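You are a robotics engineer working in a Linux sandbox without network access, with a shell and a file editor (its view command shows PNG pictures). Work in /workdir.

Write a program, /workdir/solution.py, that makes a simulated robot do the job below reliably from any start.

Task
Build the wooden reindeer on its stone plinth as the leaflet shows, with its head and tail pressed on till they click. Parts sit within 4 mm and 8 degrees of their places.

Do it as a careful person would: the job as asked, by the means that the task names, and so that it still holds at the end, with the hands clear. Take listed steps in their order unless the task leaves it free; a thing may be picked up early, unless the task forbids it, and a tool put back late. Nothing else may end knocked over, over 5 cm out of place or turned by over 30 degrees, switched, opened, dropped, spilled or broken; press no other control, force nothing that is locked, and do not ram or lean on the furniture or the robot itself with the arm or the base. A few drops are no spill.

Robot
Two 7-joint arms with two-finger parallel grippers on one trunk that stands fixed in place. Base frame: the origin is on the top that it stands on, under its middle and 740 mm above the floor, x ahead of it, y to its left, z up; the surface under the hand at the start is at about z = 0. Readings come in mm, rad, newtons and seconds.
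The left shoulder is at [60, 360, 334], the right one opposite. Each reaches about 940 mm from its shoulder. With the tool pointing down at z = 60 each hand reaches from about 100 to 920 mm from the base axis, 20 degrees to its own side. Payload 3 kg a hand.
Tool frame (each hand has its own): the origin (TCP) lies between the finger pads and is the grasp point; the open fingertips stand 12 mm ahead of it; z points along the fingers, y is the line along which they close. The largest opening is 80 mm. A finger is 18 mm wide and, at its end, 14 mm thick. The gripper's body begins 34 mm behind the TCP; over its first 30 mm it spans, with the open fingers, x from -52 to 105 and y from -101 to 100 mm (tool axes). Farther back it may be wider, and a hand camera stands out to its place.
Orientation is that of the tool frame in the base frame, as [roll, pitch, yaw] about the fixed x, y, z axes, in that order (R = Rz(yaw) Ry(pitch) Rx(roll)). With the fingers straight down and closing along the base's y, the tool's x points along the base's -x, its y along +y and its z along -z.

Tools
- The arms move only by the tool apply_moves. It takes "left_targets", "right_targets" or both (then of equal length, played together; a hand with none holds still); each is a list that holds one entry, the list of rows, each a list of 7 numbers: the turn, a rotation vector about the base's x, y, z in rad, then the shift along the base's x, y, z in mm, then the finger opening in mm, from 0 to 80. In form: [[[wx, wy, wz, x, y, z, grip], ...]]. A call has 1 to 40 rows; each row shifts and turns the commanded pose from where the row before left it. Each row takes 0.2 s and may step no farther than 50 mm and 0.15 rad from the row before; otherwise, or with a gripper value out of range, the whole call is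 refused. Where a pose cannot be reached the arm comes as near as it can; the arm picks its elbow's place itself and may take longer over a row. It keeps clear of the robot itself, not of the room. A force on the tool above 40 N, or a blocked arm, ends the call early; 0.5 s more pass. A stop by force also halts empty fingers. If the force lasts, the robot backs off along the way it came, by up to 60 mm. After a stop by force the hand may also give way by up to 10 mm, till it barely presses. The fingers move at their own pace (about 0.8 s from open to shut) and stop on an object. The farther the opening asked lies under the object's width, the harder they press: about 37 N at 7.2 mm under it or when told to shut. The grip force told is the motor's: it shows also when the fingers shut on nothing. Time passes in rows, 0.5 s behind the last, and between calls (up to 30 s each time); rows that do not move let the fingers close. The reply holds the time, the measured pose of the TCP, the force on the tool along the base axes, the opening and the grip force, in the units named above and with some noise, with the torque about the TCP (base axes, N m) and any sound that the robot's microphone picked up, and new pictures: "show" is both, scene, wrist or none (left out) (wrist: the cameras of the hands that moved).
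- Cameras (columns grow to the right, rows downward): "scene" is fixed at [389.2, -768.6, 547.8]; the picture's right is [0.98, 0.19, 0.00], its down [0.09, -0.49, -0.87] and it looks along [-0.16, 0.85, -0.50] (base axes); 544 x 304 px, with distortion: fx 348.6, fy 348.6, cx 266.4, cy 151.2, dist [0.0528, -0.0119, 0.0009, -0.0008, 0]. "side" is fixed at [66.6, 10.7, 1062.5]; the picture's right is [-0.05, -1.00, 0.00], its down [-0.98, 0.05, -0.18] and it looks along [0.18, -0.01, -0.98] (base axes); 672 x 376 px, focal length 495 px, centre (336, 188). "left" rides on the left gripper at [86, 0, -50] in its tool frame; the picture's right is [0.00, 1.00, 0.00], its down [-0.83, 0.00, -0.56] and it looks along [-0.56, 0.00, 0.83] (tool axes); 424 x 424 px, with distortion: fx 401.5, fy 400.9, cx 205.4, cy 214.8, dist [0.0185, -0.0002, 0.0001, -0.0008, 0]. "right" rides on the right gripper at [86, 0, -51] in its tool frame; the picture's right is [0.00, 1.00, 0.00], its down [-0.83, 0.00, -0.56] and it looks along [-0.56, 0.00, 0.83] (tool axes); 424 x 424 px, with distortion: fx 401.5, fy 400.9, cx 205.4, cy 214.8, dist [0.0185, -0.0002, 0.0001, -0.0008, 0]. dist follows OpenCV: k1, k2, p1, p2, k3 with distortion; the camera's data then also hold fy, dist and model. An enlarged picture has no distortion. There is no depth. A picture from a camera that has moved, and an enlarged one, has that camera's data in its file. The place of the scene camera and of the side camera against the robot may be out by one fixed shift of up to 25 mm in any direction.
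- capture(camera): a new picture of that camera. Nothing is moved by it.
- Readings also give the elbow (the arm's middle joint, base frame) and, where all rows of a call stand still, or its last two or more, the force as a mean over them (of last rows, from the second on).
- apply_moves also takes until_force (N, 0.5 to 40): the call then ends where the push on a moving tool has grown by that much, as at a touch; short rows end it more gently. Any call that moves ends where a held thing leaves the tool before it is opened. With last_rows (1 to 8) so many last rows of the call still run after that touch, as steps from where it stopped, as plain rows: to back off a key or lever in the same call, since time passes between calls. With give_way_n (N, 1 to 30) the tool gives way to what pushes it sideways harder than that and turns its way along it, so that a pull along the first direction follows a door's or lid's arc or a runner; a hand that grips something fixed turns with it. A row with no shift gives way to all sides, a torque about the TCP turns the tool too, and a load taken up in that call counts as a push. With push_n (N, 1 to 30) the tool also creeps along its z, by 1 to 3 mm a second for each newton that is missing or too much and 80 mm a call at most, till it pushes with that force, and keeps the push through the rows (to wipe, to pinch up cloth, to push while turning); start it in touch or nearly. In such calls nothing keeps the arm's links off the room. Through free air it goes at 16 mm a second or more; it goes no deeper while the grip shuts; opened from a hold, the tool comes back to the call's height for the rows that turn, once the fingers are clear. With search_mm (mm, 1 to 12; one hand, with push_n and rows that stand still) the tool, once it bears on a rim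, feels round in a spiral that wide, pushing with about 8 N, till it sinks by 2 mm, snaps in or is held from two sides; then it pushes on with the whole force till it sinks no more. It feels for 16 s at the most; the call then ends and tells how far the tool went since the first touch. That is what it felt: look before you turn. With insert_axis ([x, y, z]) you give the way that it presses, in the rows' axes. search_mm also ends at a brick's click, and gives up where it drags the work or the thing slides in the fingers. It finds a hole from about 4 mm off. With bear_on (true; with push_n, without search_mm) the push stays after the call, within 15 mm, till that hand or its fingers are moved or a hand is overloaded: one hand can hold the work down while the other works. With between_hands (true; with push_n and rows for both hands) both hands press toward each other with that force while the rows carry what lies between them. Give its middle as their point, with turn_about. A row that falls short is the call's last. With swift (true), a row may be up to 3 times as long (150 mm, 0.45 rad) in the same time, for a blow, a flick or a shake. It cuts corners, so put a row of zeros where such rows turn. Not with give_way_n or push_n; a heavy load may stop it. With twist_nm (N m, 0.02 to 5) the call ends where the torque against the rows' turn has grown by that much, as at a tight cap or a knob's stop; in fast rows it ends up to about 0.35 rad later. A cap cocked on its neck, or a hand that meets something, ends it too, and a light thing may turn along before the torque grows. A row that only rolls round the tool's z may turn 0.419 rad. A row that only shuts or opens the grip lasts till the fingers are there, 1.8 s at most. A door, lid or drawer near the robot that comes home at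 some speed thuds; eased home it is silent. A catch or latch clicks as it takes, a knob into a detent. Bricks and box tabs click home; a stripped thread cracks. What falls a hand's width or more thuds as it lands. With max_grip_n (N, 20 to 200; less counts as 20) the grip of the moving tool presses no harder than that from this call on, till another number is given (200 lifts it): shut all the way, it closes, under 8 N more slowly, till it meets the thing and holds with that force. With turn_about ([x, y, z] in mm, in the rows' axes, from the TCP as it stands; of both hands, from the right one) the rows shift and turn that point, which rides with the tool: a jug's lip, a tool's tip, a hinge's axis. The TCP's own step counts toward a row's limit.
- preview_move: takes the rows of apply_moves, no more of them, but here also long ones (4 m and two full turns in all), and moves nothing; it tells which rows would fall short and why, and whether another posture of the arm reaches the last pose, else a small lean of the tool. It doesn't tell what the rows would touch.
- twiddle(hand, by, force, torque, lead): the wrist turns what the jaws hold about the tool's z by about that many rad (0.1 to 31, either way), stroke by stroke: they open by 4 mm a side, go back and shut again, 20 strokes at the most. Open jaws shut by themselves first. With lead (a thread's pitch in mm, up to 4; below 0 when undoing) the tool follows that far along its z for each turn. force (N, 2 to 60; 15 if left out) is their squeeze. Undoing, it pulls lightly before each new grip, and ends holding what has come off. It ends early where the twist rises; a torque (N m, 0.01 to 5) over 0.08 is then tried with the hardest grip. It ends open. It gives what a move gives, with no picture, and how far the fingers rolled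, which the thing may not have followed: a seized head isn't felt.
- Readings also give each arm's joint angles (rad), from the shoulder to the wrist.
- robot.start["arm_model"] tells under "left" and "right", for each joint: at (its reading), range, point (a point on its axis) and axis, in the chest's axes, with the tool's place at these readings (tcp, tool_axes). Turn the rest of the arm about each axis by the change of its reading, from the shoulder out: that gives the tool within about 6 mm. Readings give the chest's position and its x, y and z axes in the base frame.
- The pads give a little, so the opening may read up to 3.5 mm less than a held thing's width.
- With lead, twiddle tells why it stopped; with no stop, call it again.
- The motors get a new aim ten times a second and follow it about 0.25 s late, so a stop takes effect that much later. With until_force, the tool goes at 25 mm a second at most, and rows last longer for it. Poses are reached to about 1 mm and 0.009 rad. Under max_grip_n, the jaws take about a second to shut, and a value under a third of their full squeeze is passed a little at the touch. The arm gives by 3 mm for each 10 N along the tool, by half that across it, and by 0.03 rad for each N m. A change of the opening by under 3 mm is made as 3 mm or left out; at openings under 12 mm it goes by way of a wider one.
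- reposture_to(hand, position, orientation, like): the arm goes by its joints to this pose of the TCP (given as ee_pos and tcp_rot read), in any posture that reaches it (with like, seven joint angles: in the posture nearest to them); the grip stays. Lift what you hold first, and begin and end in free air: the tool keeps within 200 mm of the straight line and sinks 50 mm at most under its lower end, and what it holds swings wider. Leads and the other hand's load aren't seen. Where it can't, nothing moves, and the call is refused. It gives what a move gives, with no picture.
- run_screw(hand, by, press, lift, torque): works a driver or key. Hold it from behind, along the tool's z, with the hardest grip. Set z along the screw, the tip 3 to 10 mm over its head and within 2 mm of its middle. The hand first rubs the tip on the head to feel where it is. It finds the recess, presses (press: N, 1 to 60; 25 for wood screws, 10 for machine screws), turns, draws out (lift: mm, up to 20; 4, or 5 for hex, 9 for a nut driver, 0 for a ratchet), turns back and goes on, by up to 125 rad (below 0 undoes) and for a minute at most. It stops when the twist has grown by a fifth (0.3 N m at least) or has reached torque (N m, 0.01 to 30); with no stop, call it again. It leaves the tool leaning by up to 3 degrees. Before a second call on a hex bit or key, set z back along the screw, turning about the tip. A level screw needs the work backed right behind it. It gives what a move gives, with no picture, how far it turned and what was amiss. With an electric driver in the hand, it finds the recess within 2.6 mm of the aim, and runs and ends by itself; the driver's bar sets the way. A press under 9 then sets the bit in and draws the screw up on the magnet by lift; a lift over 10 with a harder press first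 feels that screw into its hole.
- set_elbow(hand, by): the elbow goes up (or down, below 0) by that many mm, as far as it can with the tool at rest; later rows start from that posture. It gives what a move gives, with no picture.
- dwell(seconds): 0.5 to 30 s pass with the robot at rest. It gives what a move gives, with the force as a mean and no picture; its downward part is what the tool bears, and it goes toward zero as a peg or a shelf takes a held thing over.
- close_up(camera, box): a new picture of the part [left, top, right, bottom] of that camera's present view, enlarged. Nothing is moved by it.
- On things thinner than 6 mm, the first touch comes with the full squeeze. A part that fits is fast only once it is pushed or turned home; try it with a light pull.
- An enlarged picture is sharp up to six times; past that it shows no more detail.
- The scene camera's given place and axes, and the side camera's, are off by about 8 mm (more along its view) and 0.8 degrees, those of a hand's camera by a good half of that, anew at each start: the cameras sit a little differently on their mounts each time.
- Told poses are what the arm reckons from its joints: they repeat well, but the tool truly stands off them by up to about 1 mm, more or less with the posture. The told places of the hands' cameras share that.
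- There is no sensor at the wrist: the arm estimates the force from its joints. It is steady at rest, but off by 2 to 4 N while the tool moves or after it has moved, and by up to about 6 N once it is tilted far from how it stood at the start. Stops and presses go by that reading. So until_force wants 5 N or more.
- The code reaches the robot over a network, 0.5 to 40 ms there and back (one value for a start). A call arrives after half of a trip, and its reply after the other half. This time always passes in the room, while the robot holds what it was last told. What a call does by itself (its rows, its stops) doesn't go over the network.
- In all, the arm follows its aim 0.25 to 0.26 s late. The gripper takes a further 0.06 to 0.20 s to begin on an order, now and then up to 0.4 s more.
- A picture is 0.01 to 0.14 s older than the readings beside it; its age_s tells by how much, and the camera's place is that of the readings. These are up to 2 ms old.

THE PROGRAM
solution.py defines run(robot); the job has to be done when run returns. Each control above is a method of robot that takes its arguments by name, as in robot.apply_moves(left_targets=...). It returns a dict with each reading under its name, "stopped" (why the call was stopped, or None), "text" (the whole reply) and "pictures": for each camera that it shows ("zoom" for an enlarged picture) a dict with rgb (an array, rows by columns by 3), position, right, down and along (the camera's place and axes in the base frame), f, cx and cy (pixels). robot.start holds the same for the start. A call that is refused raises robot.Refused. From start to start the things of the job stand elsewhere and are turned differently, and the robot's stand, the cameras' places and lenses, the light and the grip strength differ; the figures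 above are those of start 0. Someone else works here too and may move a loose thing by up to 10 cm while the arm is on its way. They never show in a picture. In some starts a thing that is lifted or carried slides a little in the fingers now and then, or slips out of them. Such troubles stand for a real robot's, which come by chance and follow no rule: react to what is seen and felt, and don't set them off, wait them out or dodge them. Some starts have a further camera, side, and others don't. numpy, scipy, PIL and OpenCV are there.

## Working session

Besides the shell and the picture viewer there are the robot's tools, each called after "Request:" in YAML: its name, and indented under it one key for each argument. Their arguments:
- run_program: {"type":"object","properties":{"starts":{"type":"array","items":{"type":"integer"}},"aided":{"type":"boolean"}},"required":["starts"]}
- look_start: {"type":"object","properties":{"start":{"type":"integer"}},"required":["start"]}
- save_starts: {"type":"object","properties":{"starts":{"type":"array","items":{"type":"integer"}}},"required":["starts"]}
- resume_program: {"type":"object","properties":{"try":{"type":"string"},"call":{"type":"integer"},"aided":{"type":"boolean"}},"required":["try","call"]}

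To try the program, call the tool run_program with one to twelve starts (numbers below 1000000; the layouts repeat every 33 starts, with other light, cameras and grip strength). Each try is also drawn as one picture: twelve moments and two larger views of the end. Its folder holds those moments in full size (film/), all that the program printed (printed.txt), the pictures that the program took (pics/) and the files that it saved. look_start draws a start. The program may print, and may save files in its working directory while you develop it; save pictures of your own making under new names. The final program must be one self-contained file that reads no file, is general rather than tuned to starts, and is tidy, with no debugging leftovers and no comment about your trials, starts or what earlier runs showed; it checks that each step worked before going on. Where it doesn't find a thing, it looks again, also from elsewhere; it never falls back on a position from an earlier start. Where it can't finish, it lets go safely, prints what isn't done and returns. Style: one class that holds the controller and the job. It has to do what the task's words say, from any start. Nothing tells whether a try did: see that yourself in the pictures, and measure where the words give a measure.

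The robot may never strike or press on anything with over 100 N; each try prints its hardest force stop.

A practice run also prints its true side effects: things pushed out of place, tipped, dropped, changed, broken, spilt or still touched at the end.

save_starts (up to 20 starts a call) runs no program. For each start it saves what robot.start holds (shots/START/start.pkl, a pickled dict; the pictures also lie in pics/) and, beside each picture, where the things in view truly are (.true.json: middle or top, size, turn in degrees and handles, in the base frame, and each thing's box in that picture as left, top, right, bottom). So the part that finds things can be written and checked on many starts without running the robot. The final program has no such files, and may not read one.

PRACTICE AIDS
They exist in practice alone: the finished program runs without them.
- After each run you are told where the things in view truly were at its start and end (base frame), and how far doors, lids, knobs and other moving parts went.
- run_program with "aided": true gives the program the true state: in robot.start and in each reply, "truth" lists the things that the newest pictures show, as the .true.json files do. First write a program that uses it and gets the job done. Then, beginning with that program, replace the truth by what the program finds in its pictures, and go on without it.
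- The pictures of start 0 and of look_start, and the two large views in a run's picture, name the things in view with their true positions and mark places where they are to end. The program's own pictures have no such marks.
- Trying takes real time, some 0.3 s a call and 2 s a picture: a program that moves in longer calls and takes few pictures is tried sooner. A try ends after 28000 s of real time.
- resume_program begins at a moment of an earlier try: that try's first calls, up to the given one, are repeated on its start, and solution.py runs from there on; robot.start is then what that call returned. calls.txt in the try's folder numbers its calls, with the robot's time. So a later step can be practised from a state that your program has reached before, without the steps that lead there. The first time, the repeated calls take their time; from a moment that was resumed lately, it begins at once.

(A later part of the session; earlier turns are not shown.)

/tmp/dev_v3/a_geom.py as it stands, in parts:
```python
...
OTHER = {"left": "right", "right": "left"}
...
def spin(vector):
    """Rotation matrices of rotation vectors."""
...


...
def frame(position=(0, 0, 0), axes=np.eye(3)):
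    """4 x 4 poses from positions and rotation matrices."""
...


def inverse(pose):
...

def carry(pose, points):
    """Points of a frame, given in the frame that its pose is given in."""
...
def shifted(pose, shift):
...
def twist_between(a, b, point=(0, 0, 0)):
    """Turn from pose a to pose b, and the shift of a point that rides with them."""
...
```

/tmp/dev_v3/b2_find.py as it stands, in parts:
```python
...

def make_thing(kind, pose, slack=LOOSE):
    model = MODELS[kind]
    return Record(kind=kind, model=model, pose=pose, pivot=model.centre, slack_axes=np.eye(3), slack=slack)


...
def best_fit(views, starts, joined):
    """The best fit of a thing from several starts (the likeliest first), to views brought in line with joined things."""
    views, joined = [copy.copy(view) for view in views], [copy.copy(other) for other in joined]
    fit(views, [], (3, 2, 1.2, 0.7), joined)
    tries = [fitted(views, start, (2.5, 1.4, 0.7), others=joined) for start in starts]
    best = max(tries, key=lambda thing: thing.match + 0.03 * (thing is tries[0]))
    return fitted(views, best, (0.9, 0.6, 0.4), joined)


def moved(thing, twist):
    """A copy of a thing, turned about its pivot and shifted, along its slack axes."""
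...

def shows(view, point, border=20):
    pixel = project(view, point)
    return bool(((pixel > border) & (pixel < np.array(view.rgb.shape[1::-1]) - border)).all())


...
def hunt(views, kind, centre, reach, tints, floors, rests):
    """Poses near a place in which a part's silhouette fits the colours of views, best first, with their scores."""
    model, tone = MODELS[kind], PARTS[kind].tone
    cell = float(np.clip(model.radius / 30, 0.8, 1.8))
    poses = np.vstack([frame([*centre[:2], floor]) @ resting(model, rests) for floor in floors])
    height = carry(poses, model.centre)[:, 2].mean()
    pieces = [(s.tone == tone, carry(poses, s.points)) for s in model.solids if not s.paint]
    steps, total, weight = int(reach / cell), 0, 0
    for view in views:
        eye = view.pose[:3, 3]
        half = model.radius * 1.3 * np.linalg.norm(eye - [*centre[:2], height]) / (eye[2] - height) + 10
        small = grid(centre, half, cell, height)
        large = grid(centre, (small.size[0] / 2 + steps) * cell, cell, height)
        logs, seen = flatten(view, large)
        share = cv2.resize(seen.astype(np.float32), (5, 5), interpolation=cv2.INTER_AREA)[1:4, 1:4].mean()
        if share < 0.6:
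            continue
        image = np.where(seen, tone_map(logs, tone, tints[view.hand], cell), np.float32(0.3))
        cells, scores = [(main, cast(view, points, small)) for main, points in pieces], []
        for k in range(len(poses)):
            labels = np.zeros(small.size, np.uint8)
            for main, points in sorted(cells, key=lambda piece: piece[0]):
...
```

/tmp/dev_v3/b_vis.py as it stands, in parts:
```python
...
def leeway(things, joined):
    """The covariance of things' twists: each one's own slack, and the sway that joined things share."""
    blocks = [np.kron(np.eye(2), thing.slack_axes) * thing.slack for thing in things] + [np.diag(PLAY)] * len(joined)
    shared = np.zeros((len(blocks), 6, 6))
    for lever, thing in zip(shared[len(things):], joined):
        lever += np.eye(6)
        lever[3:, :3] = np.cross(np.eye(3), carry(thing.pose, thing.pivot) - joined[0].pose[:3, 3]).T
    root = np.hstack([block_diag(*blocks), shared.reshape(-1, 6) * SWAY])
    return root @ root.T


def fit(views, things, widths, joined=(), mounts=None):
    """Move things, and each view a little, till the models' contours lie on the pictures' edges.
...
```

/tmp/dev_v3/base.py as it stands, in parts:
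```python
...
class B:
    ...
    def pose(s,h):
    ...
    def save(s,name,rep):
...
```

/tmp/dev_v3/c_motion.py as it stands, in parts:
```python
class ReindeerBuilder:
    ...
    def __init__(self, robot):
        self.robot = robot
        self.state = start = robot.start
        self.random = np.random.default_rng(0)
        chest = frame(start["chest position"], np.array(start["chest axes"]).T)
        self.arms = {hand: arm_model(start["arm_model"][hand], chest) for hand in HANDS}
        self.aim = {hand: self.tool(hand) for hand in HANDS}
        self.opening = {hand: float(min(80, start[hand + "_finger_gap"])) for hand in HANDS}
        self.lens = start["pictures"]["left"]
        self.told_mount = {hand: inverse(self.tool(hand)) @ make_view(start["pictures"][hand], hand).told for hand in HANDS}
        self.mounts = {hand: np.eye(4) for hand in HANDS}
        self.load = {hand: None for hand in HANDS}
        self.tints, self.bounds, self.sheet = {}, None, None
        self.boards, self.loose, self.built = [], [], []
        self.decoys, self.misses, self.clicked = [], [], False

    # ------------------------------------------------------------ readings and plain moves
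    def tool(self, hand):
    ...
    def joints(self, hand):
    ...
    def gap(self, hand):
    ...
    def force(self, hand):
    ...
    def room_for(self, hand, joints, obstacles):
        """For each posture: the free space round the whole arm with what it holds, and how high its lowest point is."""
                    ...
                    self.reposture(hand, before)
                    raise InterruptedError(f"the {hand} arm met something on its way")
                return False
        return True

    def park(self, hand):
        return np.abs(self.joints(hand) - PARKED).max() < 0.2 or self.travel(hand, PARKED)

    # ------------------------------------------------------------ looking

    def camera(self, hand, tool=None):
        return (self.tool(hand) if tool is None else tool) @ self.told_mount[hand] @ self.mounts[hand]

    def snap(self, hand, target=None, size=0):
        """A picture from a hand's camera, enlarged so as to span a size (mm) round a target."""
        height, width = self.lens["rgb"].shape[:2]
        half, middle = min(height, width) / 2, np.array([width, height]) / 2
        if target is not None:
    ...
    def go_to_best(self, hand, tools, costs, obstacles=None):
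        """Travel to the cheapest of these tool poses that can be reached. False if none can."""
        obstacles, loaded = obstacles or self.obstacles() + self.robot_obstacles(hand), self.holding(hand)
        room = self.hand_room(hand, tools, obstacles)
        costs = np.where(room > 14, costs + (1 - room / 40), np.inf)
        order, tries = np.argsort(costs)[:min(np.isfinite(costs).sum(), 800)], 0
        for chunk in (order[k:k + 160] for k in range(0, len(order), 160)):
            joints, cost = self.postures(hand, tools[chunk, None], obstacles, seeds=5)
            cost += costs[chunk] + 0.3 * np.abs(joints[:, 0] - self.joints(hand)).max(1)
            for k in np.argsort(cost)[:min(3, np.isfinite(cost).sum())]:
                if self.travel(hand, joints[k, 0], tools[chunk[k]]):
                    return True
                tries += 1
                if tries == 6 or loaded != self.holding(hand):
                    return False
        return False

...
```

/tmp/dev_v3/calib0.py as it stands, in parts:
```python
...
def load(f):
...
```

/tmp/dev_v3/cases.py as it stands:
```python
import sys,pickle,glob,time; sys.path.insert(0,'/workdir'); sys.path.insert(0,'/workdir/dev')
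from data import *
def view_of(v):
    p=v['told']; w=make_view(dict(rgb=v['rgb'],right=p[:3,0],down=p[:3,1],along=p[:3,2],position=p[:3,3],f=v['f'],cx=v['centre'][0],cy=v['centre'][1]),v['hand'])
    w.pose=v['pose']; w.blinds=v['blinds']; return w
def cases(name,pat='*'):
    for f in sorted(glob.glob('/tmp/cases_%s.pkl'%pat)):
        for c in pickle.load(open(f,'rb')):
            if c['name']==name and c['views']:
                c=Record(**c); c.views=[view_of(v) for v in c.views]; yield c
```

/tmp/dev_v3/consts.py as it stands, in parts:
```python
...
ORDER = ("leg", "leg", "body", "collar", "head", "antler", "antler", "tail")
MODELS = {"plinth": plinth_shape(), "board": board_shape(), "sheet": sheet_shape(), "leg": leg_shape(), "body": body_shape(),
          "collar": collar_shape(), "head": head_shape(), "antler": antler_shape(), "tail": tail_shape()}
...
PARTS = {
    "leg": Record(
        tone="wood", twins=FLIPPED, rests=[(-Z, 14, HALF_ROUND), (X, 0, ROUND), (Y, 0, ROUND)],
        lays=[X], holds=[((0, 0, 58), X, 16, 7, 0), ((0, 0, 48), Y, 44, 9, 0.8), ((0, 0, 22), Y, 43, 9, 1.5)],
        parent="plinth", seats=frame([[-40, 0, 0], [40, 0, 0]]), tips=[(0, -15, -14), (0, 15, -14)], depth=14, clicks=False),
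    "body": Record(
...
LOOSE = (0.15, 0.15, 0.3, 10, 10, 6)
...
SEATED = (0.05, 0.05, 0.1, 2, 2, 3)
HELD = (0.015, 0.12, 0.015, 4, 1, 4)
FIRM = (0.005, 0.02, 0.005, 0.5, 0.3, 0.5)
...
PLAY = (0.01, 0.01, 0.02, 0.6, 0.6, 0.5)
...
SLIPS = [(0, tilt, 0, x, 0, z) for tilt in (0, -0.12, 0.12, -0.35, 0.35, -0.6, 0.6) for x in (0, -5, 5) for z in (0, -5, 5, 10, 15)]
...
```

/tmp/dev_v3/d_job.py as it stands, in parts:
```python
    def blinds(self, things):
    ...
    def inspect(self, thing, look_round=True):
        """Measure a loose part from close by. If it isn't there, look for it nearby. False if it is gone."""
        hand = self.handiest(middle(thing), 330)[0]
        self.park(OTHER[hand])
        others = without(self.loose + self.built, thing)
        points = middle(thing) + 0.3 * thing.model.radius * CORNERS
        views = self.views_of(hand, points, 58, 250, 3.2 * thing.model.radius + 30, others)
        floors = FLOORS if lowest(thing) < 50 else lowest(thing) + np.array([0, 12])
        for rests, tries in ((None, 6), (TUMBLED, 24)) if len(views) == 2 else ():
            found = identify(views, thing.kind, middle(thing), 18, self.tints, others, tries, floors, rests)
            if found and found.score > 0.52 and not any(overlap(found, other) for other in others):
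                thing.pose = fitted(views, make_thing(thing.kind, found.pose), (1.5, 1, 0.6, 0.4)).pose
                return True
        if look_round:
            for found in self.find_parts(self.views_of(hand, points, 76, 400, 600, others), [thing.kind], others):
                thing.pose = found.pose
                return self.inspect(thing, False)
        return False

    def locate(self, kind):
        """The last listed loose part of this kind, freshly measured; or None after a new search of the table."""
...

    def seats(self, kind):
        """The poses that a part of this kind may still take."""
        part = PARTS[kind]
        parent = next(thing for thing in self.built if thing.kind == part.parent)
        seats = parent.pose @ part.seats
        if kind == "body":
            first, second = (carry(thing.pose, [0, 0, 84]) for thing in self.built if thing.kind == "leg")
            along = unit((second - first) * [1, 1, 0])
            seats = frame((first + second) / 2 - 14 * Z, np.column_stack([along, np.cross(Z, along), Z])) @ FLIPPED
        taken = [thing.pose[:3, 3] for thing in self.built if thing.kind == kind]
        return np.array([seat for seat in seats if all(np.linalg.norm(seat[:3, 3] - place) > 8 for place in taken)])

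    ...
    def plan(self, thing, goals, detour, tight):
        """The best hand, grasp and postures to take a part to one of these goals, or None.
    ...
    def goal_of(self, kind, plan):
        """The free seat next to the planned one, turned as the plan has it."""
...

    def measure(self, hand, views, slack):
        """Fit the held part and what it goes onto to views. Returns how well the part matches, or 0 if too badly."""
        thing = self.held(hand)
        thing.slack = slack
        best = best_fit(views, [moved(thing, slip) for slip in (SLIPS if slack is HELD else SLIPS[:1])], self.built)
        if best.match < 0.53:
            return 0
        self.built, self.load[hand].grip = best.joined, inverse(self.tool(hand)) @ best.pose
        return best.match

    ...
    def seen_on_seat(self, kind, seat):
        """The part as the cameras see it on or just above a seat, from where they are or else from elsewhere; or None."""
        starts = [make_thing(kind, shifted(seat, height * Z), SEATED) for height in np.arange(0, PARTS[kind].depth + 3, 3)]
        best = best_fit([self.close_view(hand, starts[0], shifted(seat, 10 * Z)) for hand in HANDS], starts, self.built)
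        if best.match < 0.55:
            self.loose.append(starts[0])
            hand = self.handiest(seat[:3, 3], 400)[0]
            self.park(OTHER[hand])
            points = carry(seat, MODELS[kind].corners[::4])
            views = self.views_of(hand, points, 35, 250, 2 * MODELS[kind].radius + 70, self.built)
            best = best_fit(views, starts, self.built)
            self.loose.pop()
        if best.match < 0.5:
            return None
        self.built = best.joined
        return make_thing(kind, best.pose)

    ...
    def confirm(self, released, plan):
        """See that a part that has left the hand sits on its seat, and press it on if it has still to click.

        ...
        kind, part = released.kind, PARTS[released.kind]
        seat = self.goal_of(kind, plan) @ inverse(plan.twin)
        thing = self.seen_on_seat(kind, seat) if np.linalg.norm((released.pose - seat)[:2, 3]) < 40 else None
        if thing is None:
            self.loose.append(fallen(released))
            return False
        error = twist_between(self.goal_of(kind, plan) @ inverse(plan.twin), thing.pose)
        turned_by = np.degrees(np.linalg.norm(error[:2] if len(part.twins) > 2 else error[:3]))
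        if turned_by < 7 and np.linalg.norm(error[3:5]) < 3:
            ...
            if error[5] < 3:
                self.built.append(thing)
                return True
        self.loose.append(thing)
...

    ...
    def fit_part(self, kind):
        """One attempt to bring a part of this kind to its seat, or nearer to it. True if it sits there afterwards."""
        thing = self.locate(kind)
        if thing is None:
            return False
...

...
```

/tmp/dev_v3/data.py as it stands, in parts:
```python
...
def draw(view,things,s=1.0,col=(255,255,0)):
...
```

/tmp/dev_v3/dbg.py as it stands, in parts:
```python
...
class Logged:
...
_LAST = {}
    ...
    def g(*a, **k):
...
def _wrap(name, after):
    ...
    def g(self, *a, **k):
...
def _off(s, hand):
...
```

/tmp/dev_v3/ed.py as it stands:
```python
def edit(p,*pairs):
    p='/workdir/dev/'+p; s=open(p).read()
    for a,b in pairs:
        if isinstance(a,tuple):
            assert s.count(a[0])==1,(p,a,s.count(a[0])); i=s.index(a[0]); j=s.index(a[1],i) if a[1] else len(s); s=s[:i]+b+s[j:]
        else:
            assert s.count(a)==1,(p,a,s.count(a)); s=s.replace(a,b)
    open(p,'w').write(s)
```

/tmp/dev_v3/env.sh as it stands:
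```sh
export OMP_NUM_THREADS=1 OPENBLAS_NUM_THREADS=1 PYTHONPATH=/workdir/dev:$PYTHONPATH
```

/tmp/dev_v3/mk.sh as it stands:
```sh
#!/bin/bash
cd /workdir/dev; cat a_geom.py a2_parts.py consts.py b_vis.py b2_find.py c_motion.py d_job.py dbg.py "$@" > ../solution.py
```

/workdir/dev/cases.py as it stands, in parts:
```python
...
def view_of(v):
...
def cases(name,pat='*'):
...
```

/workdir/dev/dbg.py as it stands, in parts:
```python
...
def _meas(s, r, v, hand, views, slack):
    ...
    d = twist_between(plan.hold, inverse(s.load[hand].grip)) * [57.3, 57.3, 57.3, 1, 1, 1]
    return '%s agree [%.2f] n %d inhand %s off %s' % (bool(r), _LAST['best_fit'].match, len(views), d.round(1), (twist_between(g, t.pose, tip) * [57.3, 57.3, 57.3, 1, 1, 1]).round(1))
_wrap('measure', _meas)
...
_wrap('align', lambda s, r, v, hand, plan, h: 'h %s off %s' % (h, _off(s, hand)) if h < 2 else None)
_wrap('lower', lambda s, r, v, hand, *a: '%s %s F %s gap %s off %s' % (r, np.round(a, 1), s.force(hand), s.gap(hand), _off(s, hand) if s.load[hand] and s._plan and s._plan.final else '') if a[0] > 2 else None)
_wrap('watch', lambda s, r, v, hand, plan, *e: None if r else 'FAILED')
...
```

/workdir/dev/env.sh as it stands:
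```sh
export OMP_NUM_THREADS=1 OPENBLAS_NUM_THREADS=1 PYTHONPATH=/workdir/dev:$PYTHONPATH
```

```bash
cd /workdir; . dev/env.sh; python3 - <<'E'
from ed import edit
edit('b_vis.py',
('''    """The covariance of things' twists: each one's own slack, and the sway that joined things share."""
    blocks = [np.kron(np.eye(2), thing.slack_axes) * thing.slack for thing in things] + [np.diag(PLAY)] * len(joined)
''','''    """The covariance of things' twists: each one's own slack, and the sway that joined things share with the first."""
    blocks = [np.kron(np.eye(2), thing.slack_axes) * thing.slack for thing in things]
    blocks += [np.diag(PLAY) * (1 if k else 0.1) for k in range(len(joined))]
'''))
edit('c_motion.py',
('''        self.boards, self.loose, self.built = [], [], []
''','''        self.boards, self.loose, self.built = [], [], []
        self.offset = np.eye(4)  # from where the parent of the part in work belongs to where it was last seen
'''),
('''    # ------------------------------------------------------------ looking
''','''    def make_way(self, hand):
        """Park the other arm; if this one is in its way, park this one first."""
        if not self.park(OTHER[hand]) and self.park(hand):
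            self.park(OTHER[hand])

    # ------------------------------------------------------------ looking
'''),
('''            cost += costs[chunk] + 0.3 * np.abs(joints[:, 0] - self.joints(hand)).max(1)
''','''            good = np.flatnonzero(np.isfinite(cost))
            if len(good) == 0:
                continue
            change = joints[good, 0] - self.joints(hand)
            way = self.joints(hand) + np.linspace(0.15, 0.85, 6)[:, None, None] * change
            clash = np.maximum(0, -self.room_for(hand, way.reshape(-1, 7), obstacles)[:, 0]).reshape(6, -1).mean(0)
            cost[good] += costs[chunk[good]] + 0.3 * np.abs(change).max(1) + clash / 12
'''),
("[:min(3, np.isfinite(cost).sum())]:\n                if self.travel","[:min(3, len(good))]:\n                if self.travel"))
s=open('dev/d_job.py').read().replace('self.park(OTHER[hand])','self.make_way(hand)'); open('dev/d_job.py','w').write(s)
edit('d_job.py',
(('''    def seats(self, kind):''','''        taken = '''),'''    def parent(self, kind, things):
        return next(thing for thing in things if thing.kind == PARTS[kind].parent)

    def seats(self, kind):
        """The poses that a part of this kind may still take."""
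        seats = self.offset @ self.parent(kind, self.built).pose @ PARTS[kind].seats
'''),
('''    def measure(self, hand, views, slack):''','''    def note_parent(self, thing):
        """Take over where a fit of a part has found what that part goes onto."""
        self.offset = self.parent(thing.kind, thing.joined).pose @ inverse(self.parent(thing.kind, self.built).pose)

    def measure(self, hand, views, slack):'''),
('''        self.built, self.load[hand].grip = best.joined, inverse(self.tool(hand)) @ best.pose
''','''        self.note_parent(best)
        self.load[hand].grip = inverse(self.tool(hand)) @ best.pose
'''),
('''        self.built = best.joined
        return make_thing''','''        self.note_parent(best)
        return make_thing'''),
('''        error = twist_between(self.goal_of(kind, plan) @ inverse(plan.twin), thing.pose)
''','''        seat = self.goal_of(kind, plan) @ inverse(plan.twin)
        error = twist_between(seat, thing.pose)
'''),
('''                self.built.append(thing)
''','''                self.built.append(make_thing(kind, inverse(self.offset) @ seat @ frame(axes=spin(error[2] * Z))))
'''),
('''        thing = self.locate(kind)
''','''        self.offset, thing = np.eye(4), self.locate(kind)
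'''))
edit('dbg.py',("_wrap('lower', lambda s, r, v, hand, *a: '%s %s F %s gap %s off %s' % (r, np.round(a, 1), s.force(hand), s.gap(hand), _off(s, hand) if s.load[hand] and s._plan and s._plan.final else '')",
"_wrap('lower', lambda s, r, v, hand, *a: '%s %s F %s gap %s off %s' % (r, np.round(a, 1), s.force(hand), s.gap(hand), _off(s, hand) if s.load[hand] and s._plan and s._plan.final and s.load[hand].thing.kind == ORDER[len(s.built) - 1] else '')"),
("return '%s agree [%.2f] n %d inhand %s off %s' % (bool(r), _LAST['best_fit'].match, len(views), d.round(1), (twist_between(g, t.pose, tip) * [57.3, 57.3, 57.3, 1, 1, 1]).round(1))",
"return '%s agree [%.2f] n %d inhand %s off %s base %s' % (bool(r), _LAST['best_fit'].match, len(views), d.round(1), (twist_between(g, t.pose, tip) * [57.3, 57.3, 57.3, 1, 1, 1]).round(1), (twist_between(np.eye(4), s.offset, g[:3, 3]) * [57.3, 57.3, 57.3, 1, 1, 1]).round(1))"))
E
./dev/mk.sh; cat > /tmp/t3.py <<'E'
from cases import *
D=[57.3,57.3,57.3,1,1,1]
for run in sys.argv[1:]:
  cs=sorted(list(cases('measure',run))+list(cases('seen_on_seat',run)),key=lambda c:c.call)
  nom=[make_thing('plinth',cs[0].built[0].pose)]
  for c in cs:
    for t in c.built[len(nom):]:
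        P=PARTS[t.kind]; par=next(b for b in c.built if b.kind==P.parent); np_=next(b for b in nom if b.kind==P.parent)
        k=np.argmin([np.linalg.norm(twist_between(s,t.pose)*[20,20,20,1,1,1]) for s in par.pose@P.seats])
        e=twist_between(par.pose@P.seats[k],t.pose); nom.append(make_thing(t.kind,np_.pose@P.seats[k]@frame(axes=spin(e[2]*Z))))
    kind=c.thing.kind if c.name=='measure' else c.kind
    if c.name=='measure':
        c.thing.slack=c.slack; starts=[moved(c.thing,s) for s in (SLIPS if c.slack==HELD else SLIPS[:1])]; views=c.views
    else:
        starts=[make_thing(kind,shifted(c.seat,h*Z),SEATED) for h in np.arange(0,PARTS[kind].depth+3,3)]; views=c.views[-2:]
    best=best_fit(views,starts,nom)
    P=PARTS[kind]; a=next(b for b in nom if b.kind==P.parent); b=next(b for b in best.joined if b.kind==P.parent); o=next(b for b in c.built if b.kind==P.parent)
    seat=min((b.pose@P.seats)[:,None].__matmul__(P.twins).reshape(-1,4,4),key=lambda s:np.linalg.norm(twist_between(s,best.pose)*[100,100,100,1,1,1]))
    pt=carry(inverse(b.pose),seat[:3,3])
    print(c.call,c.name[:4],kind,len(views),'m %.2f'%best.match,'base',(twist_between(a.pose,b.pose,pt)*D).round(1),'old',(twist_between(a.pose,o.pose,pt)*D).round(1),'off',(twist_between(seat,best.pose)*D).round(1),flush=True)
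E
python3 /tmp/t3.py 015_start114 > /tmp/o1.txt & python3 /tmp/t3.py 015_start102 > /tmp/o2.txt; wait; cat /tmp/o1.txt | sed 's/  */ /g'
```

```text
70 meas leg 2 m 0.85 base [-0.2 0.1 0. -1.3 0.8 -0.9] old [0. 0. 0. 0. 0. 0.] off [ 0.5 -0.2 -0.1 4.3 -0.5 41.4]
77 meas leg 3 m 0.85 base [-0.2 0.1 0. -0.3 0.2 -0.9] old [-0.2 0.1 0. -1.4 0.8 -1. ] off [ 0.1 -0.1 -0.1 -0.4 -0.2 22.8]
80 meas leg 2 m 0.87 base [-0.1 0.2 -0. -0.1 0.2 -0.8] old [-0.2 0.1 0. -0.4 0.3 -1.2] off [-0. -0.3 -0.2 -0.6 -0.2 15.5]
89 seen leg 2 m 0.89 base [-0. 0.1 -0.1 -0.1 -0.2 -0.9] old [-0.1 0.2 0. -0.2 0.2 -1.1] off [-0.2 -0.4 -0.1 -0.2 0.5 0.3]
115 meas leg 2 m 0.88 base [-0.1 -0.1 -0.1 -0.3 0. 0.1] old [-0.1 0.2 -0. -0.2 -0.2 -1.5] off [-0.1 0.5 0.3 -0.5 0.1 37. ]
121 meas leg 3 m 0.89 base [-0.1 0. -0.3 -0.5 0.4 0.5] old [-0.1 -0.1 -0.2 -0.3 -0. -0.4] off [ 0. -0. 0.4 -0.5 0.4 22.5]
129 meas leg 2 m 0.86 base [-0. 0. -0.2 -0.3 0.2 0.4] old [-0.1 0. -0.3 -0.5 0.3 0.4] off [-0.1 -0. -0.2 0.4 0.4 15.9]
140 seen leg 2 m 0.89 base [-0. -0.1 -0.2 -0.8 -0.1 0.7] old [-0. 0. -0.2 -0.3 0.3 0.5] off [-0. 0.1 -0. 0.2 0.4 0.2]
171 meas body 2 m 0.75 base [-0. 0.1 -0. -1.1 1.1 0.5] old [ 0. -0.1 -0.1 -1.1 -0.1 0.9] off [-0. -0. -0.1 1.2 -1. 39.3]
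176 meas body 3 m 0.78 base [-0.1 -0. 0.1 -0.6 1.2 0.4] old [ 0. 0.4 -0.4 -2.4 1.1 0.6] off [-0.2 0.1 0.8 -0. 0.2 23.9]
184 meas body 2 m 0.80 base [-0.3 -0. 0.1 -1. 1.6 0.2] old [-0.2 -0.1 0.2 -1.3 1.6 0.6] off [ 0. 0.5 0.3 -0.1 -0.1 16.2]
194 meas body 3 m 0.82 base [-0.2 0. 0.2 -0.8 1.6 0.3] old [-1.3 0.3 0.2 -1. 3.4 -0. ] off [ 0.3 0. -0.6 -0.2 3.8 21.8]
198 meas body 2 m 0.82 base [-0.2 -0.1 -0.1 -1.1 1.7 0.6] old [-0.2 -0.1 0.1 -0.9 1.6 0.4] off [ 0.2 0.1 -0.1 -0.3 0.2 16.1]
208 seen body 2 m 0.81 base [-0.2 0.1 -0. -0.4 1.2 0.1] old [-0.8 -0.3 -0. -1.9 3.2 0.4] off [ 0.1 -0. -0.1 -1.2 0.9 0.6]
233 meas body 2 m 0.79 base [ 0. 0.2 -0. -1.4 1.2 0.5] old [-0.2 -0.2 0. -1.4 1.1 0. ] off [-0. -0.2 -0.1 -2.3 5.8 42.1]
238 meas body 3 m 0.79 base [-0.1 0.1 0.1 -1. 1.6 0.2] old [ 0.1 0.3 -0.5 0.1 0.4 0.4] off [ 0.4 -0. 2.9 -0.4 3.3 24.6]
246 meas body 2 m 0.74 base [-0. -0.1 0.1 -1.5 1. 0.1] old [ 0.2 0.4 -0.7 1.1 -0.3 0.3] off [-0.5 0.2 0. 0.7 1.2 16.6]
254 seen body 2 m 0.76 base [-0.4 -0.2 -0.1 -1.5 1.6 -0.4] old [-0. 0. -0.3 -0.9 0.8 0.2] off [ 0.1 0.3 -0.1 0.5 -0.5 0.6]
279 meas body 2 m 0.78 base [ 0. 0.1 0. -1.2 1.3 0.6] old [-0.9 0.1 -0.1 -0.3 2.7 0.2] off [-0.3 0.5 4.4 -1.4 -2.2 37.7]
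284 meas body 3 m 0.79 base [-0. 0. 0.1 -0.8 1.2 0.3] old [ 0.2 -0.1 0. -0.6 0.6 0.4] off [-0.1 0. 1.6 -0.1 0.6 23.5]
287 meas body 2 m 0.79 base [-0.1 -0. 0. -0.8 1.3 0.4] old [ 0. 0.1 -0. -0.2 1. 0.4] off [-0.2 -0. 1. -0.1 0.7 16.5]
293 seen body 2 m 0.80 base [-0.4 0. 0.1 -0.5 1.8 -0.4] old [ 0. -0. -0. -0.8 1. 0.3] off [ 0.2 0.1 0.1 -0.4 0.5 1. ]
319 meas body 2 m 0.77 base [ 0. 0. 0.1 -1. 1.1 0.4] old [-0.3 0.3 -0.1 0.1 1.2 -0.1] off [-0.2 0.3 3.2 0.8 4.1 39.6]
324 meas body 3 m 0.78 base [-0.1 0.1 0.1 -0.6 1.6 0.2] old [ 0.4 -0.2 -0.1 -1.5 0.3 0.3] off [ 0.3 0.2 4.9 -0.9 3.1 24.2]
332 meas body 2 m 0.74 base [-0.2 0.1 -0.1 -0.4 1.3 -0.3] old [-0.2 0.3 -0.3 0.5 1.1 0.2] off [-0.4 -0.4 0.2 0.7 0.4 16.3]
340 seen body 2 m 0.75 base [ 0. 0. 0. -0.7 0.6 -0.2] old [-0.5 0.1 -0.2 -0.5 1.5 0.1] off [-0.4 -0. -0. -0.3 -0.4 0.4]
373 meas collar 2 m 0.80 base [-0.2 0. 0. -0.2 0.3 0.4] old [-0.2 -0. 0.1 -1. 0.8 -0. ] off [-0.1 -0.9 0.2 -1.4 1.1 68.9]
379 meas collar 3 m 0.76 base [-0.5 0.2 0.1 -0.9 -0. 0.4] old [-0.3 0. 0. -0.4 0.4 0.3] off [-0.8 0.7 -0.2 0.1 -0. 52. ]
387 meas collar 2 m 0.73 base [-0.3 0.2 -0. -1.3 0.3 0.5] old [-0.5 0.2 0.1 -1. 0. 0.4] off [-0.2 0.7 -0.1 -0.5 -0.3 44.6]
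399 seen collar 2 m 0.83 base [-0.3 0.2 -0.2 -1.5 0.7 0.4] old [-0.4 0.2 -0. -1.4 0.3 0.5] off [-0.6 0.4 2.8 -0.1 -0.7 -0.1]
429 meas head 2 m 0.77 base [-0.1 -0. 0.2 -0.1 0.1 0.3] old [-0.3 0.2 -0.2 -1.6 0.8 0.5] off [-0.4 -0. -1.1 -2.4 0.2 37.6]
435 meas head 3 m 0.75 base [-0.4 0.3 0.1 -0.6 0. 0.2] old [-0.1 0. 0.2 -0.4 0.3 0.4] off [ 0.4 -0.6 0.4 0.1 0.2 20.2]
442 meas head 2 m 0.74 base [-0.1 0.2 0.1 -0.7 0.2 0.4] old [-0.4 0.3 0.1 -0.7 0. 0.3] off [-0.4 0.1 0. 0.2 -0.1 13.6]
457 seen head 2 m 0.75 base [ 0.1 0.1 0.2 -0.4 -0.4 0.4] old [-0.2 0.2 0.1 -0.9 0.2 0.4] off [-0.7 0.1 -0. -0.1 0.7 0.8]
483 meas antler 2 m 0.59 base [-0. 0.2 -0.2 0.7 -0.5 0.6] old [-0.6 0.2 0.2 -0.7 0.7 1.2] off [-1.2 0.1 0.4 -1.6 0.3 39.9]
489 meas antler 3 m 0.64 base [ 0.1 0.1 -0.2 0.2 -1.1 0.9] old [-0.1 0.2 -0.2 0.5 -0.5 0.9] off [ 0.2 0.3 0.2 -0.3 0.2 20.9]
497 meas antler 2 m 0.70 base [ 0.3 0.3 -0.1 0.1 -1.3 0.6] old [ 0.1 0.1 -0.2 0.3 -1.1 1.1] off [-0.5 -0.1 -0.3 -0.4 -0.2 14.5]
508 seen antler 2 m 0.72 base [-0.4 1. -0.1 0.2 -1. 0.1] old [ 0.3 0.3 -0.1 0.1 -1.3 0.7] off [-3.3 -0.1 -0.6 -0.2 0.5 0.4]
535 meas antler 2 m 0.64 base [-1.2 0.9 0.2 -0.1 1.4 0.7] old [-0.3 1. -0.1 0.3 -1. 0.5] off [-0.2 0.5 0.4 -0.7 -2.5 36.8]
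544 meas antler 3 m 0.63 base [-1.1 0.8 0.3 -0.4 1. 0.5] old [-1.2 1. 0.2 -0. 1.1 0.8] off [-0.2 0.3 0.1 0. 0.4 20.2]
547 meas antler 2 m 0.65 base [-1. 0.5 0.3 -0.4 1.1 0.8] old [-1.2 0.9 0.3 -0.5 1. 0.5] off [-0.2 0.3 -0.2 0.5 0.2 13.6]
553 seen antler 2 m 0.49 base [0.2 0.6 0.4 0. 0.7 0.3] old [-1.1 0.7 0.3 -0.6 1. 0.7] off [ 6.1 -0.7 0.4 1.8 7.9 0. ]
581 meas tail 2 m 0.70 base [-0.2 0.5 0. -0.2 -0.1 0.1] old [-0.5 0.7 0.2 -0.6 1.2 -0.1] off [-1.1 0.3 0.2 -0.1 0.9 38.5]
589 meas tail 3 m 0.80 base [-0. 0.1 0. -0.5 -0.5 0.3] old [-0.3 0.9 0. -0.3 -0.1 0.2] off [-0.8 1. -0.2 -0.4 -0.3 21.6]
594 meas tail 2 m 0.73 base [-0.2 0.1 -0. -0.7 -0.5 0.6] old [-0. 0.1 0. -0.4 -0.5 0.5] off [ 0.2 0. 0.4 0.1 0.1 13.7]
603 seen tail 2 m 0.70 base [-0.1 -0.1 0. 0.1 -0.7 1. ] old [-0.2 0.1 -0. -0.6 -0.6 0.7] off [-0.4 1.4 -0.3 -0.4 0. -0.1]
```

```bash
cd /workdir; . dev/env.sh; grep -E "^(5[3-6][0-9]) " runs/015_start114/trace.txt | cut -c1-200; cat /tmp/o2.txt | sed 's/  */ /g; s/old \[[^]]*\]//' | grep -v "meas leg"; ls runs/015_start114/ | grep seat
```

```text
535 measure: True agree [0.64] n 2 inhand [-1.1  0.2 -0.5 -0.7  0.5 -0.3] off [-0.3  0.5  0.2 -0.8 -2.5 36.8] 
538 route: LOW right FAILED 
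538 travel: FAILED right [ 1.   -1.41  1.1   2.81  0.11  1.57  0.22] (4s)
538 route: LOW right FAILED 
538 travel: FAILED right [ 1.94 -1.18  0.16  2.92 -0.44  1.65  1.43] (4s)
538 route: LOW right FAILED 
538 travel: FAILED right [ 1.6  -0.13  0.65  2.91 -0.92  1.81  0.33] (4s)
538 route: LOW right 5 
541 travel: FAILED right [ 1.29 -1.23  0.31  2.77 -0.16  1.55  0.8 ] 
544 measure: True agree [0.63] n 3 inhand [-1.5  0.3 -0.7 -1.1  0.5 -0. ] off [-0.3  0.3  0.1 -0.   0.4 20.2] (3s)
547 measure: True agree [0.66] n 2 inhand [-1.2  0.  -0.4 -1.2  0.6  0.1] off [-0.2  0.1 -0.2  0.5  0.2 13.7] 
548 align: h 1.2 off [ 0.3 -0.4 -0.2  0.3 -0.1 12.7] 
549 lower: True [17  7  1] F [-2.3  1.   0.6] gap 6.0 off [ 0.3 -0.3 -0.2  0.4 -0.5 -0.3] 
553 seen_on_seat: seen agree [0.67] n 2 off [ 4.3  0.3  0.2  0.4 -0.1  0.1] 
553 fit_part: DONE antler mid [ 340.  -104.2  222.2] rel [-2.   8.6 32.5] yaw 0.2 tilt 3.0 t=796
559 inspect: True right tail mid [ 323.7 -412.5   25. ] [ 323.8 -412.6   17. ] yaw 0.4 tilt 1.0 agree [0.70] 
559 best_plan: right cost 1.6 w 17 hold [-0.2  0.  17.8] slant 29 31 goal [431.8 -97.  131.8] yaw 166.9 tilt 0.7 q [-0.14  0.22 -0.05  2.76  0.05  0.67  0.01] [0.28 0.24 0.22 2.25 0.33 1.09 0.52] (6s)
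95 seen leg 2 m 0.83 base [ 0. 0.3 0.1 -0.9 -0. 0.4]  off [-0. -0.3 -0.4 0. 0.1 0.1]
151 seen leg 2 m 0.86 base [-0.3 0.1 0.1 0.1 -0.4 0.6]  off [-0.1 -0.2 0.5 -0.2 0.2 -0. ]
222 meas body 2 m 0.83 base [-0.1 0. -0.2 -0.6 0.9 0.5]  off [ 0.1 -0.5 -0.1 1.5 -0.5 40.5]
227 meas body 3 m 0.83 base [-0.1 0.2 -0.4 0.4 0.9 0.1]  off [-0.1 -0.1 0.5 -0.1 0.2 23.4]
231 meas body 2 m 0.82 base [-0.1 -0.3 -1.2 -1.2 -0.1 0.7]  off [-0.3 0.6 1.3 0.2 2.1 15.7]
238 seen body 2 m 0.83 base [-0.3 0. -0.1 -0.5 1.1 -0.1]  off [-0.1 0.1 0.7 0.3 0.5 0.6]
262 meas body 2 m 0.84 base [-0. -0.1 0. -0.1 0.8 0.6]  off [-0.1 -0.1 1.6 -2. -1.5 38.1]
267 meas body 3 m 0.83 base [-0.1 0. 0.1 -0.1 1.1 0.2]  off [-0.1 -0.1 -1.6 0.3 -1. 22.6]
275 meas body 2 m 0.81 base [-0.2 -0.2 -2. -1.1 -0.3 0.5]  off [-0.2 0.3 1.9 0.6 1.5 15.7]
284 seen body 2 m 0.84 base [-0.5 0. -0.1 -0.6 1.7 0.1]  off [ 0.2 0.2 0.9 -0. -0.4 0.5]
315 meas collar 2 m 0.83 base [-0.4 0.1 -0.1 -0.2 0.9 0.2]  off [-0.7 0.4 -0.2 -1.2 1.1 69.1]
321 meas collar 3 m 0.86 base [-0.2 0.2 0.2 0.5 0.2 0.5]  off [-0.3 -0.1 -0.4 0.3 -0.6 51.8]
324 meas collar 2 m 0.82 base [-0.1 0.2 0.1 0.6 0.5 0.5]  off [ 0.2 -0.1 0.2 0.1 0.1 44.8]
331 seen collar 2 m 0.83 base [-0.2 0.1 0.1 0.7 0.7 0.1]  off [-0.4 -0.8 -0.4 0.6 -0.4 -0.1]
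358 meas head 2 m 0.76 base [-0.3 -0.1 -0.1 -0.1 0.6 0.5]  off [ 0.6 0.1 -0. 0.6 -0.8 37.1]
365 meas head 3 m 0.75 base [-0.3 0.1 0.1 -0.4 0.2 0.5]  off [ 0.1 -0.5 0. 0.7 -0.2 19.7]
373 meas head 2 m 0.81 base [-0. -0. 0.1 -0.7 -0.1 0.8]  off [-0.8 0.1 -0. 0.9 -0. 12.7]
391 seen head 2 m 0.81 base [-0.4 0. -0.3 -0.4 0.1 0.6]  off [-0.3 -0.6 -0.2 0.1 0.2 0.4]
418 meas antler 2 m 0.68 base [-0.6 -0. -0.3 0.1 0.8 -0.2]  off [ 1.1 -0.1 0.7 -0.6 1.6 38.6]
423 meas antler 3 m 0.64 base [-0.6 -0.1 -0.3 -0.1 0.5 0.1]  off [-0.4 -0.1 0. -0.2 0.1 20.4]
431 meas antler 2 m 0.58 base [-0.7 -0.3 -0.3 -0. 0.7 0.2]  off [-0. 0.2 0.1 0.1 -0. 13.8]
441 seen antler 2 m 0.68 base [-0.9 0.2 -0.3 -0.2 0.7 0.1]  off [-3.1 -0.3 -0.1 0. 0. 0.5]
467 meas antler 2 m 0.71 base [-0.5 0.2 -0.2 0.3 1.2 0.1]  off [-0.7 -0.2 -0.1 -0.2 -0.8 39.2]
472 meas antler 3 m 0.66 base [-0.7 0. -0.1 -0.2 0.9 0.7]  off [-0.2 0.1 -0.1 0. -0.9 21.2]
480 meas antler 2 m 0.59 base [-0.9 -0.1 -0.3 -0.3 1.2 0.8]  off [ 0.4 0.1 0. 0.1 -0.4 15.1]
486 seen antler 2 m 0.64 base [ 0. 0.4 -0.2 -0.3 0.8 0.5]  off [ 2.8 0. -0.7 -0.3 -0.6 0.2]
543 meas tail 2 m 0.80 base [-0.9 -0.1 0.2 0.1 -0.9 -0.3]  off [-3.7 -3.2 -0.9 -2. 1.1 38.2]
550 meas tail 3 m 0.82 base [-0.3 0.1 -0.3 0.3 -1.6 -0.2]  off [-0.6 -0.2 0.2 -0.3 -0.2 21.5]
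553 meas tail 2 m 0.78 base [-0.1 0.1 -0.6 0.5 -1.9 -0.3]  off [-0. 0.2 0.5 -0.3 0.1 14.7]
567 seen tail 2 m 0.76 base [-0.1 0.1 -0.1 0.3 -1.3 0.4]  off [ 0. 0.2 2.7 -0.5 -0.1 0.3]
d089_seat_leg.jpg
d140_seat_leg.jpg
d208_seat_body.jpg
d254_seat_body.jpg
d293_seat_body.jpg
d340_seat_body.jpg
d399_seat_collar.jpg
d457_seat_head.jpg
d508_seat_antler.jpg
d553_seat_antler.jpg
d603_seat_tail.jpg
```

```bash
cd /workdir; . dev/env.sh; cat > /tmp/nomcases.py <<'E'
from cases import *
import pickle
out=[]
for run in ('015_start114','015_start102','015_start101','013_start67','013_start68','013_start69','013_start77'):
  cs=sorted(list(cases('measure',run))+list(cases('seen_on_seat',run)),key=lambda c:c.call)
  nom=[make_thing('plinth',cs[0].built[0].pose)]
  for c in cs:
    for t in c.built[len(nom):]:
        P=PARTS[t.kind]; par=next(b for b in c.built if b.kind==P.parent); np_=next(b for b in nom if b.kind==P.parent)
        k=np.argmin([np.linalg.norm(twist_between(s,t.pose)*[20,20,20,1,1,1]) for s in par.pose@P.seats])
        e=twist_between(par.pose@P.seats[k],t.pose); nom.append(make_thing(t.kind,np_.pose@P.seats[k]@frame(axes=spin(e[2]*Z))))
    c.nom=list(nom); c.kind=c.thing.kind if c.name=='measure' else c.kind
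    for v in c.views: v.colours=None
    out.append(c)
pickle.dump(out,open('/tmp/nom.pkl','wb')); print(len(out))
E
python3 /tmp/nomcases.py; cat > dev/nom.py <<'E'
from cases import *
D=np.array([57.3,57.3,57.3,1,1,1])
def nomcases(test=lambda c:True):
    for c in pickle.load(open('/tmp/nom.pkl','rb')):
        if test(c):
            c.views=[view_of(vars(v)) for v in c.views]; yield c
def report(c,best):
    P=PARTS[c.kind]; a=next(b for b in c.nom if b.kind==P.parent); b=next(b for b in best.joined if b.kind==P.parent)
    seat=min(((b.pose@P.seats)[:,None]@P.twins).reshape(-1,4,4),key=lambda s:np.linalg.norm(twist_between(s,best.pose)*[100,100,100,1,1,1]))
    pt=carry(inverse(b.pose),seat[:3,3])
    return twist_between(a.pose,b.pose,pt)*D,twist_between(seat,best.pose)*D
def starts_of(c):
    if c.name=='measure':
        c.thing.slack=HELD if c.slack[1]>.1 else FIRM; return [moved(c.thing,s) for s in (SLIPS if c.slack[1]>.1 else SLIPS[:1])]
    return [make_thing(c.kind,shifted(c.seat,h*Z),SEATED) for h in np.arange(0,PARTS[c.kind].depth+3,3)]
E
cat > /tmp/t4.py <<'E'
from nom import *
ims=[]
for c in nomcases(lambda c:(c.run[-3:],c.call) in (('102',275),('114',553))):
    best=best_fit(c.views,starts_of(c),c.nom); print(c.call,best.match,*report(c,best))
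    vs=[copy.copy(v) for v in c.views]; th=[copy.copy(t) for t in [best]+best.joined]
    for t in th: t.slack=np.full(6,1e-4)
    fit(vs,th,(2,1,.6))
    ims+=[draw(v,th,1.0) for v in vs]
print(ims[0].shape)
save(ims,2)
E
rm -f /tmp/m.png; python3 /tmp/t4.py
```

```text
232
553 0.48841457029557545 [0.23 0.6  0.4  0.03 0.75 0.26] [ 6.09 -0.65  0.38  1.78  7.89  0.04]
275 0.8108809953474828 [-0.2  -0.2  -2.01 -1.14 -0.34  0.45] [-0.2   0.28  1.92  0.62  1.54 15.67]
(424, 424, 3)
```

View /tmp/m.png

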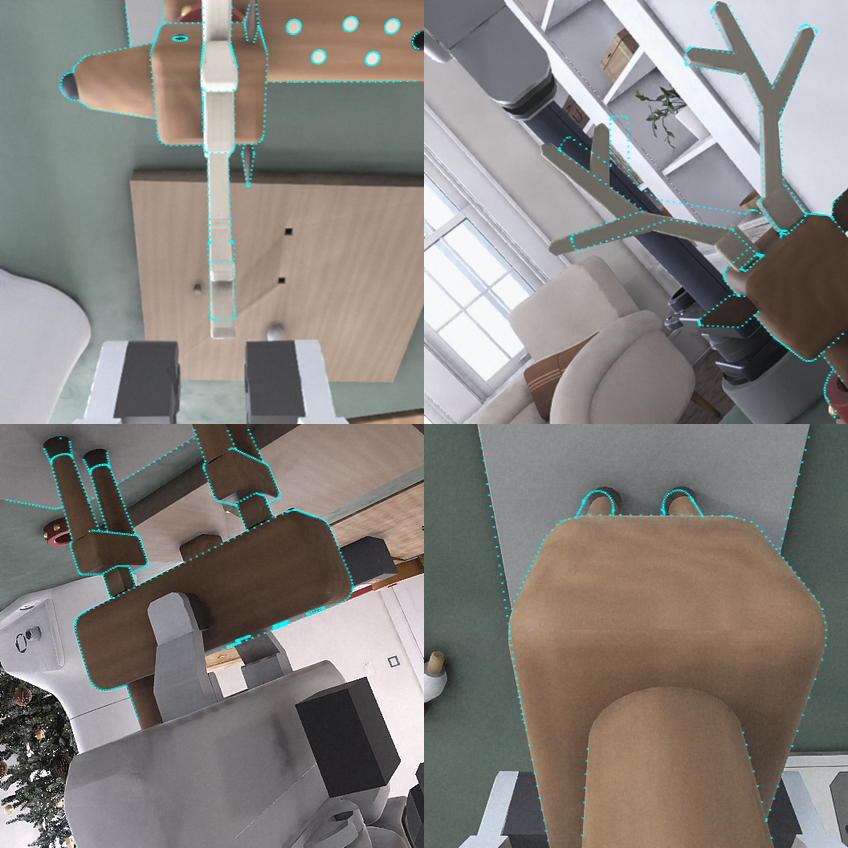

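```bash
cd /workdir; . dev/env.sh; python3 - <<'E'
from ed import edit
edit('b2_find.py',
('''    fit(views, [], (3, 2, 1.2, 0.7), joined)
    tries''','''    for view in views:
        view.blinds = view.blinds + [(starts[0].model, starts[0].pose, 2.0)]
    fit(views, [], (3, 2, 1.2, 0.7), joined)
    for view in views:
        view.blinds.pop()
    tries'''),
('''def shows(view''','''def on_seat(kind, seat):
    """The ways in which a part may sit on a seat: home, leaning a little, or partway in."""
    thing = make_thing(kind, seat, SEATED)
    thing.pivot = np.zeros(3)
    leans = [(0.07 * x, 0.07 * y, 0, 0, 0, 0) for x, y in ((0, 0), (-1, 0), (1, 0), (0, -1), (0, 1))]
    return [moved(thing, twist) for twist in leans + [(0, 0, 0, 0, 0, z) for z in range(3, PARTS[kind].depth + 3, 3)]]


def shows(view'''),
('''def make_thing(kind, pose, slack=LOOSE):
    model = MODELS[kind]
    return Record(kind=kind, model=model, pose=pose, pivot=model.centre, slack_axes=np.eye(3), slack=slack)''',
'''def make_thing(kind, pose, slack=LOOSE):
    model = MODELS[kind]
    return Record(kind=kind, model=model, pose=pose, pivot=model.centre, slack_axes=pose[:3, :3] if slack is SEATED else np.eye(3),
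                  slack=slack)'''))
edit('b2_find.py',('''slack_axes=pose[:3, :3] if slack is SEATED else np.eye(3),
                  slack=slack)''','''slack_axes=np.eye(3), slack=slack)'''),
("    thing.pivot = np.zeros(3)\n","    thing.pivot, thing.slack_axes = np.zeros(3), seat[:3, :3]\n"))
edit('d_job.py',("starts = [make_thing(kind, shifted(seat, height * Z), SEATED) for height in np.arange(0, PARTS[kind].depth + 3, 3)]","starts = on_seat(kind, seat)"))
edit('nom.py',("    return [make_thing(c.kind,shifted(c.seat,h*Z),SEATED) for h in np.arange(0,PARTS[c.kind].depth+3,3)]","    return on_seat(c.kind,c.seat)"))
E
./dev/mk.sh; cat > /tmp/t5.py <<'E'
from nom import *
k=int(sys.argv[1])
for c in nomcases(lambda c:c.call%2==k):
    best=best_fit(c.views[-2:] if c.name!='measure' else c.views,starts_of(c),c.nom); b,o=report(c,best)
    print(c.run[-3:],c.call,c.name[:4],c.kind,len(c.views),'m %.2f'%best.match,'base',b.round(1),'off',o.round(1),'!' if abs(b[2])>.8 or np.abs(b[3:]).max()>2 or best.match<.58 or (c.name!='measure' and np.abs(o[3:]).max()>1.2) else '',flush=True)
E
python3 /tmp/t5.py 0 > /tmp/o1.txt & python3 /tmp/t5.py 1 > /tmp/o2.txt; wait; cat /tmp/o1.txt /tmp/o2.txt | sed 's/  */ /g' | sort -k1,1 -k2,2n > /tmp/o3.txt; grep -E '!|^102 (231|275)|^114 553' /tmp/o3.txt; wc -l /tmp/o3.txt
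```

```text
102 231 meas body 2 m 0.82 base [-0.2 0. 0. -0.5 1.2 0.6] off [-0.2 0.4 -0. -0.5 0.7 15.9] 
102 275 meas body 2 m 0.81 base [-0.2 0.1 0. -0.4 1.3 0.5] off [-0.3 0.2 -0.2 -0.1 -0.4 15.6] 
102 431 meas antler 2 m 0.58 base [-0.6 -0.3 -0.4 -0. 0.7 0.2] off [-0.1 0.2 0.2 0.1 0. 13.8] !
114 553 seen antler 2 m 0.68 base [0.3 0.8 0.4 0.2 1.1 0.2] off [ 3.1 0.2 -0.5 -0.1 -0. 0.4] 
t67 477 seen tail 2 m 0.82 base [-0.3 0.1 -0.8 1.8 -0.5 0.4] off [-0. -0. 2.3 0.1 0.1 0.1] !
t68 533 seen tail 2 m 0.00 base [0. 0. 0. 0. 0. 0.] off [ 0.1 -0.5 0.6 -0.2 1.3 0.5] !
t68 585 seen tail 2 m 0.79 base [-0.3 0. -0.1 2.2 1.5 -0.3] off [ 0.9 -0.2 1.3 0.3 0.7 0.3] !
t69 430 meas antler 2 m 0.48 base [-1. 0.3 0.7 0.6 1.1 0. ] off [-1.8 -0.8 0.8 0.1 -4.4 39.9] !
t69 435 meas antler 3 m 0.50 base [-4.4 1.7 0.3 1.8 1.7 -0.9] off [13.5 -0.7 0.8 -0.1 -3.4 25.3] !
t69 443 meas antler 2 m 0.49 base [-0.7 1.9 -2.6 -1. 0.4 1.7] off [ 1.1 -0.7 2.5 3.4 5.4 8.8] !
t69 448 meas antler 3 m 0.32 base [-0.8 0.2 -0.4 -0.9 7.6 1.2] off [ 2.3 0.2 -0.8 2.6 -2.8 17.6] !
t69 453 meas antler 3 m 0.33 base [-1.4 0.8 -2.1 -0.5 4.5 0.8] off [ 2.4 0.5 1.1 2.5 1.4 17.2] !
t69 458 meas antler 3 m 0.46 base [-1.4 0.5 -4. 0.2 6. 1.7] off [ 2.6 0.6 3.1 3.3 -0.1 16.2] !
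t69 466 meas antler 2 m 0.44 base [-2.7 1.1 -3.7 0.7 11.1 1. ] off [-0.7 1.6 0.2 -1.8 -8.5 12.6] !
t77 88 seen leg 2 m 0.00 base [0. 0. 0. 0. 0. 0.] off [0. 0. 0. 0. 0. 0.] !
232 /tmp/o3.txt
```

```bash
cd /workdir; . dev/env.sh; cat > /tmp/t4.py <<'E'
from nom import *
ims=[]
for c in nomcases(lambda c:(c.run[-2:],c.call) in (('69',430),('69',435))):
    best=best_fit(c.views,starts_of(c),c.nom); print(c.call,best.match,*report(c,best))
    vs=[copy.copy(v) for v in c.views]; th=[copy.copy(t) for t in [best]+best.joined]
    for t in th: t.slack=np.full(6,1e-4)
    fit(vs,th,(2,1,.6))
    ims+=[draw(v,th,1.0) for v in vs]
save(ims,3)
E
rm -f /tmp/m.png; python3 /tmp/t4.py
```

```text
430 0.480244183306342 [-0.96  0.27  0.72  0.63  1.12  0.02] [-1.8  -0.82  0.83  0.09 -4.41 39.86]
435 0.501468636930005 [-4.4   1.7   0.28  1.78  1.72 -0.86] [13.46 -0.67  0.84 -0.1  -3.38 25.3 ]
```

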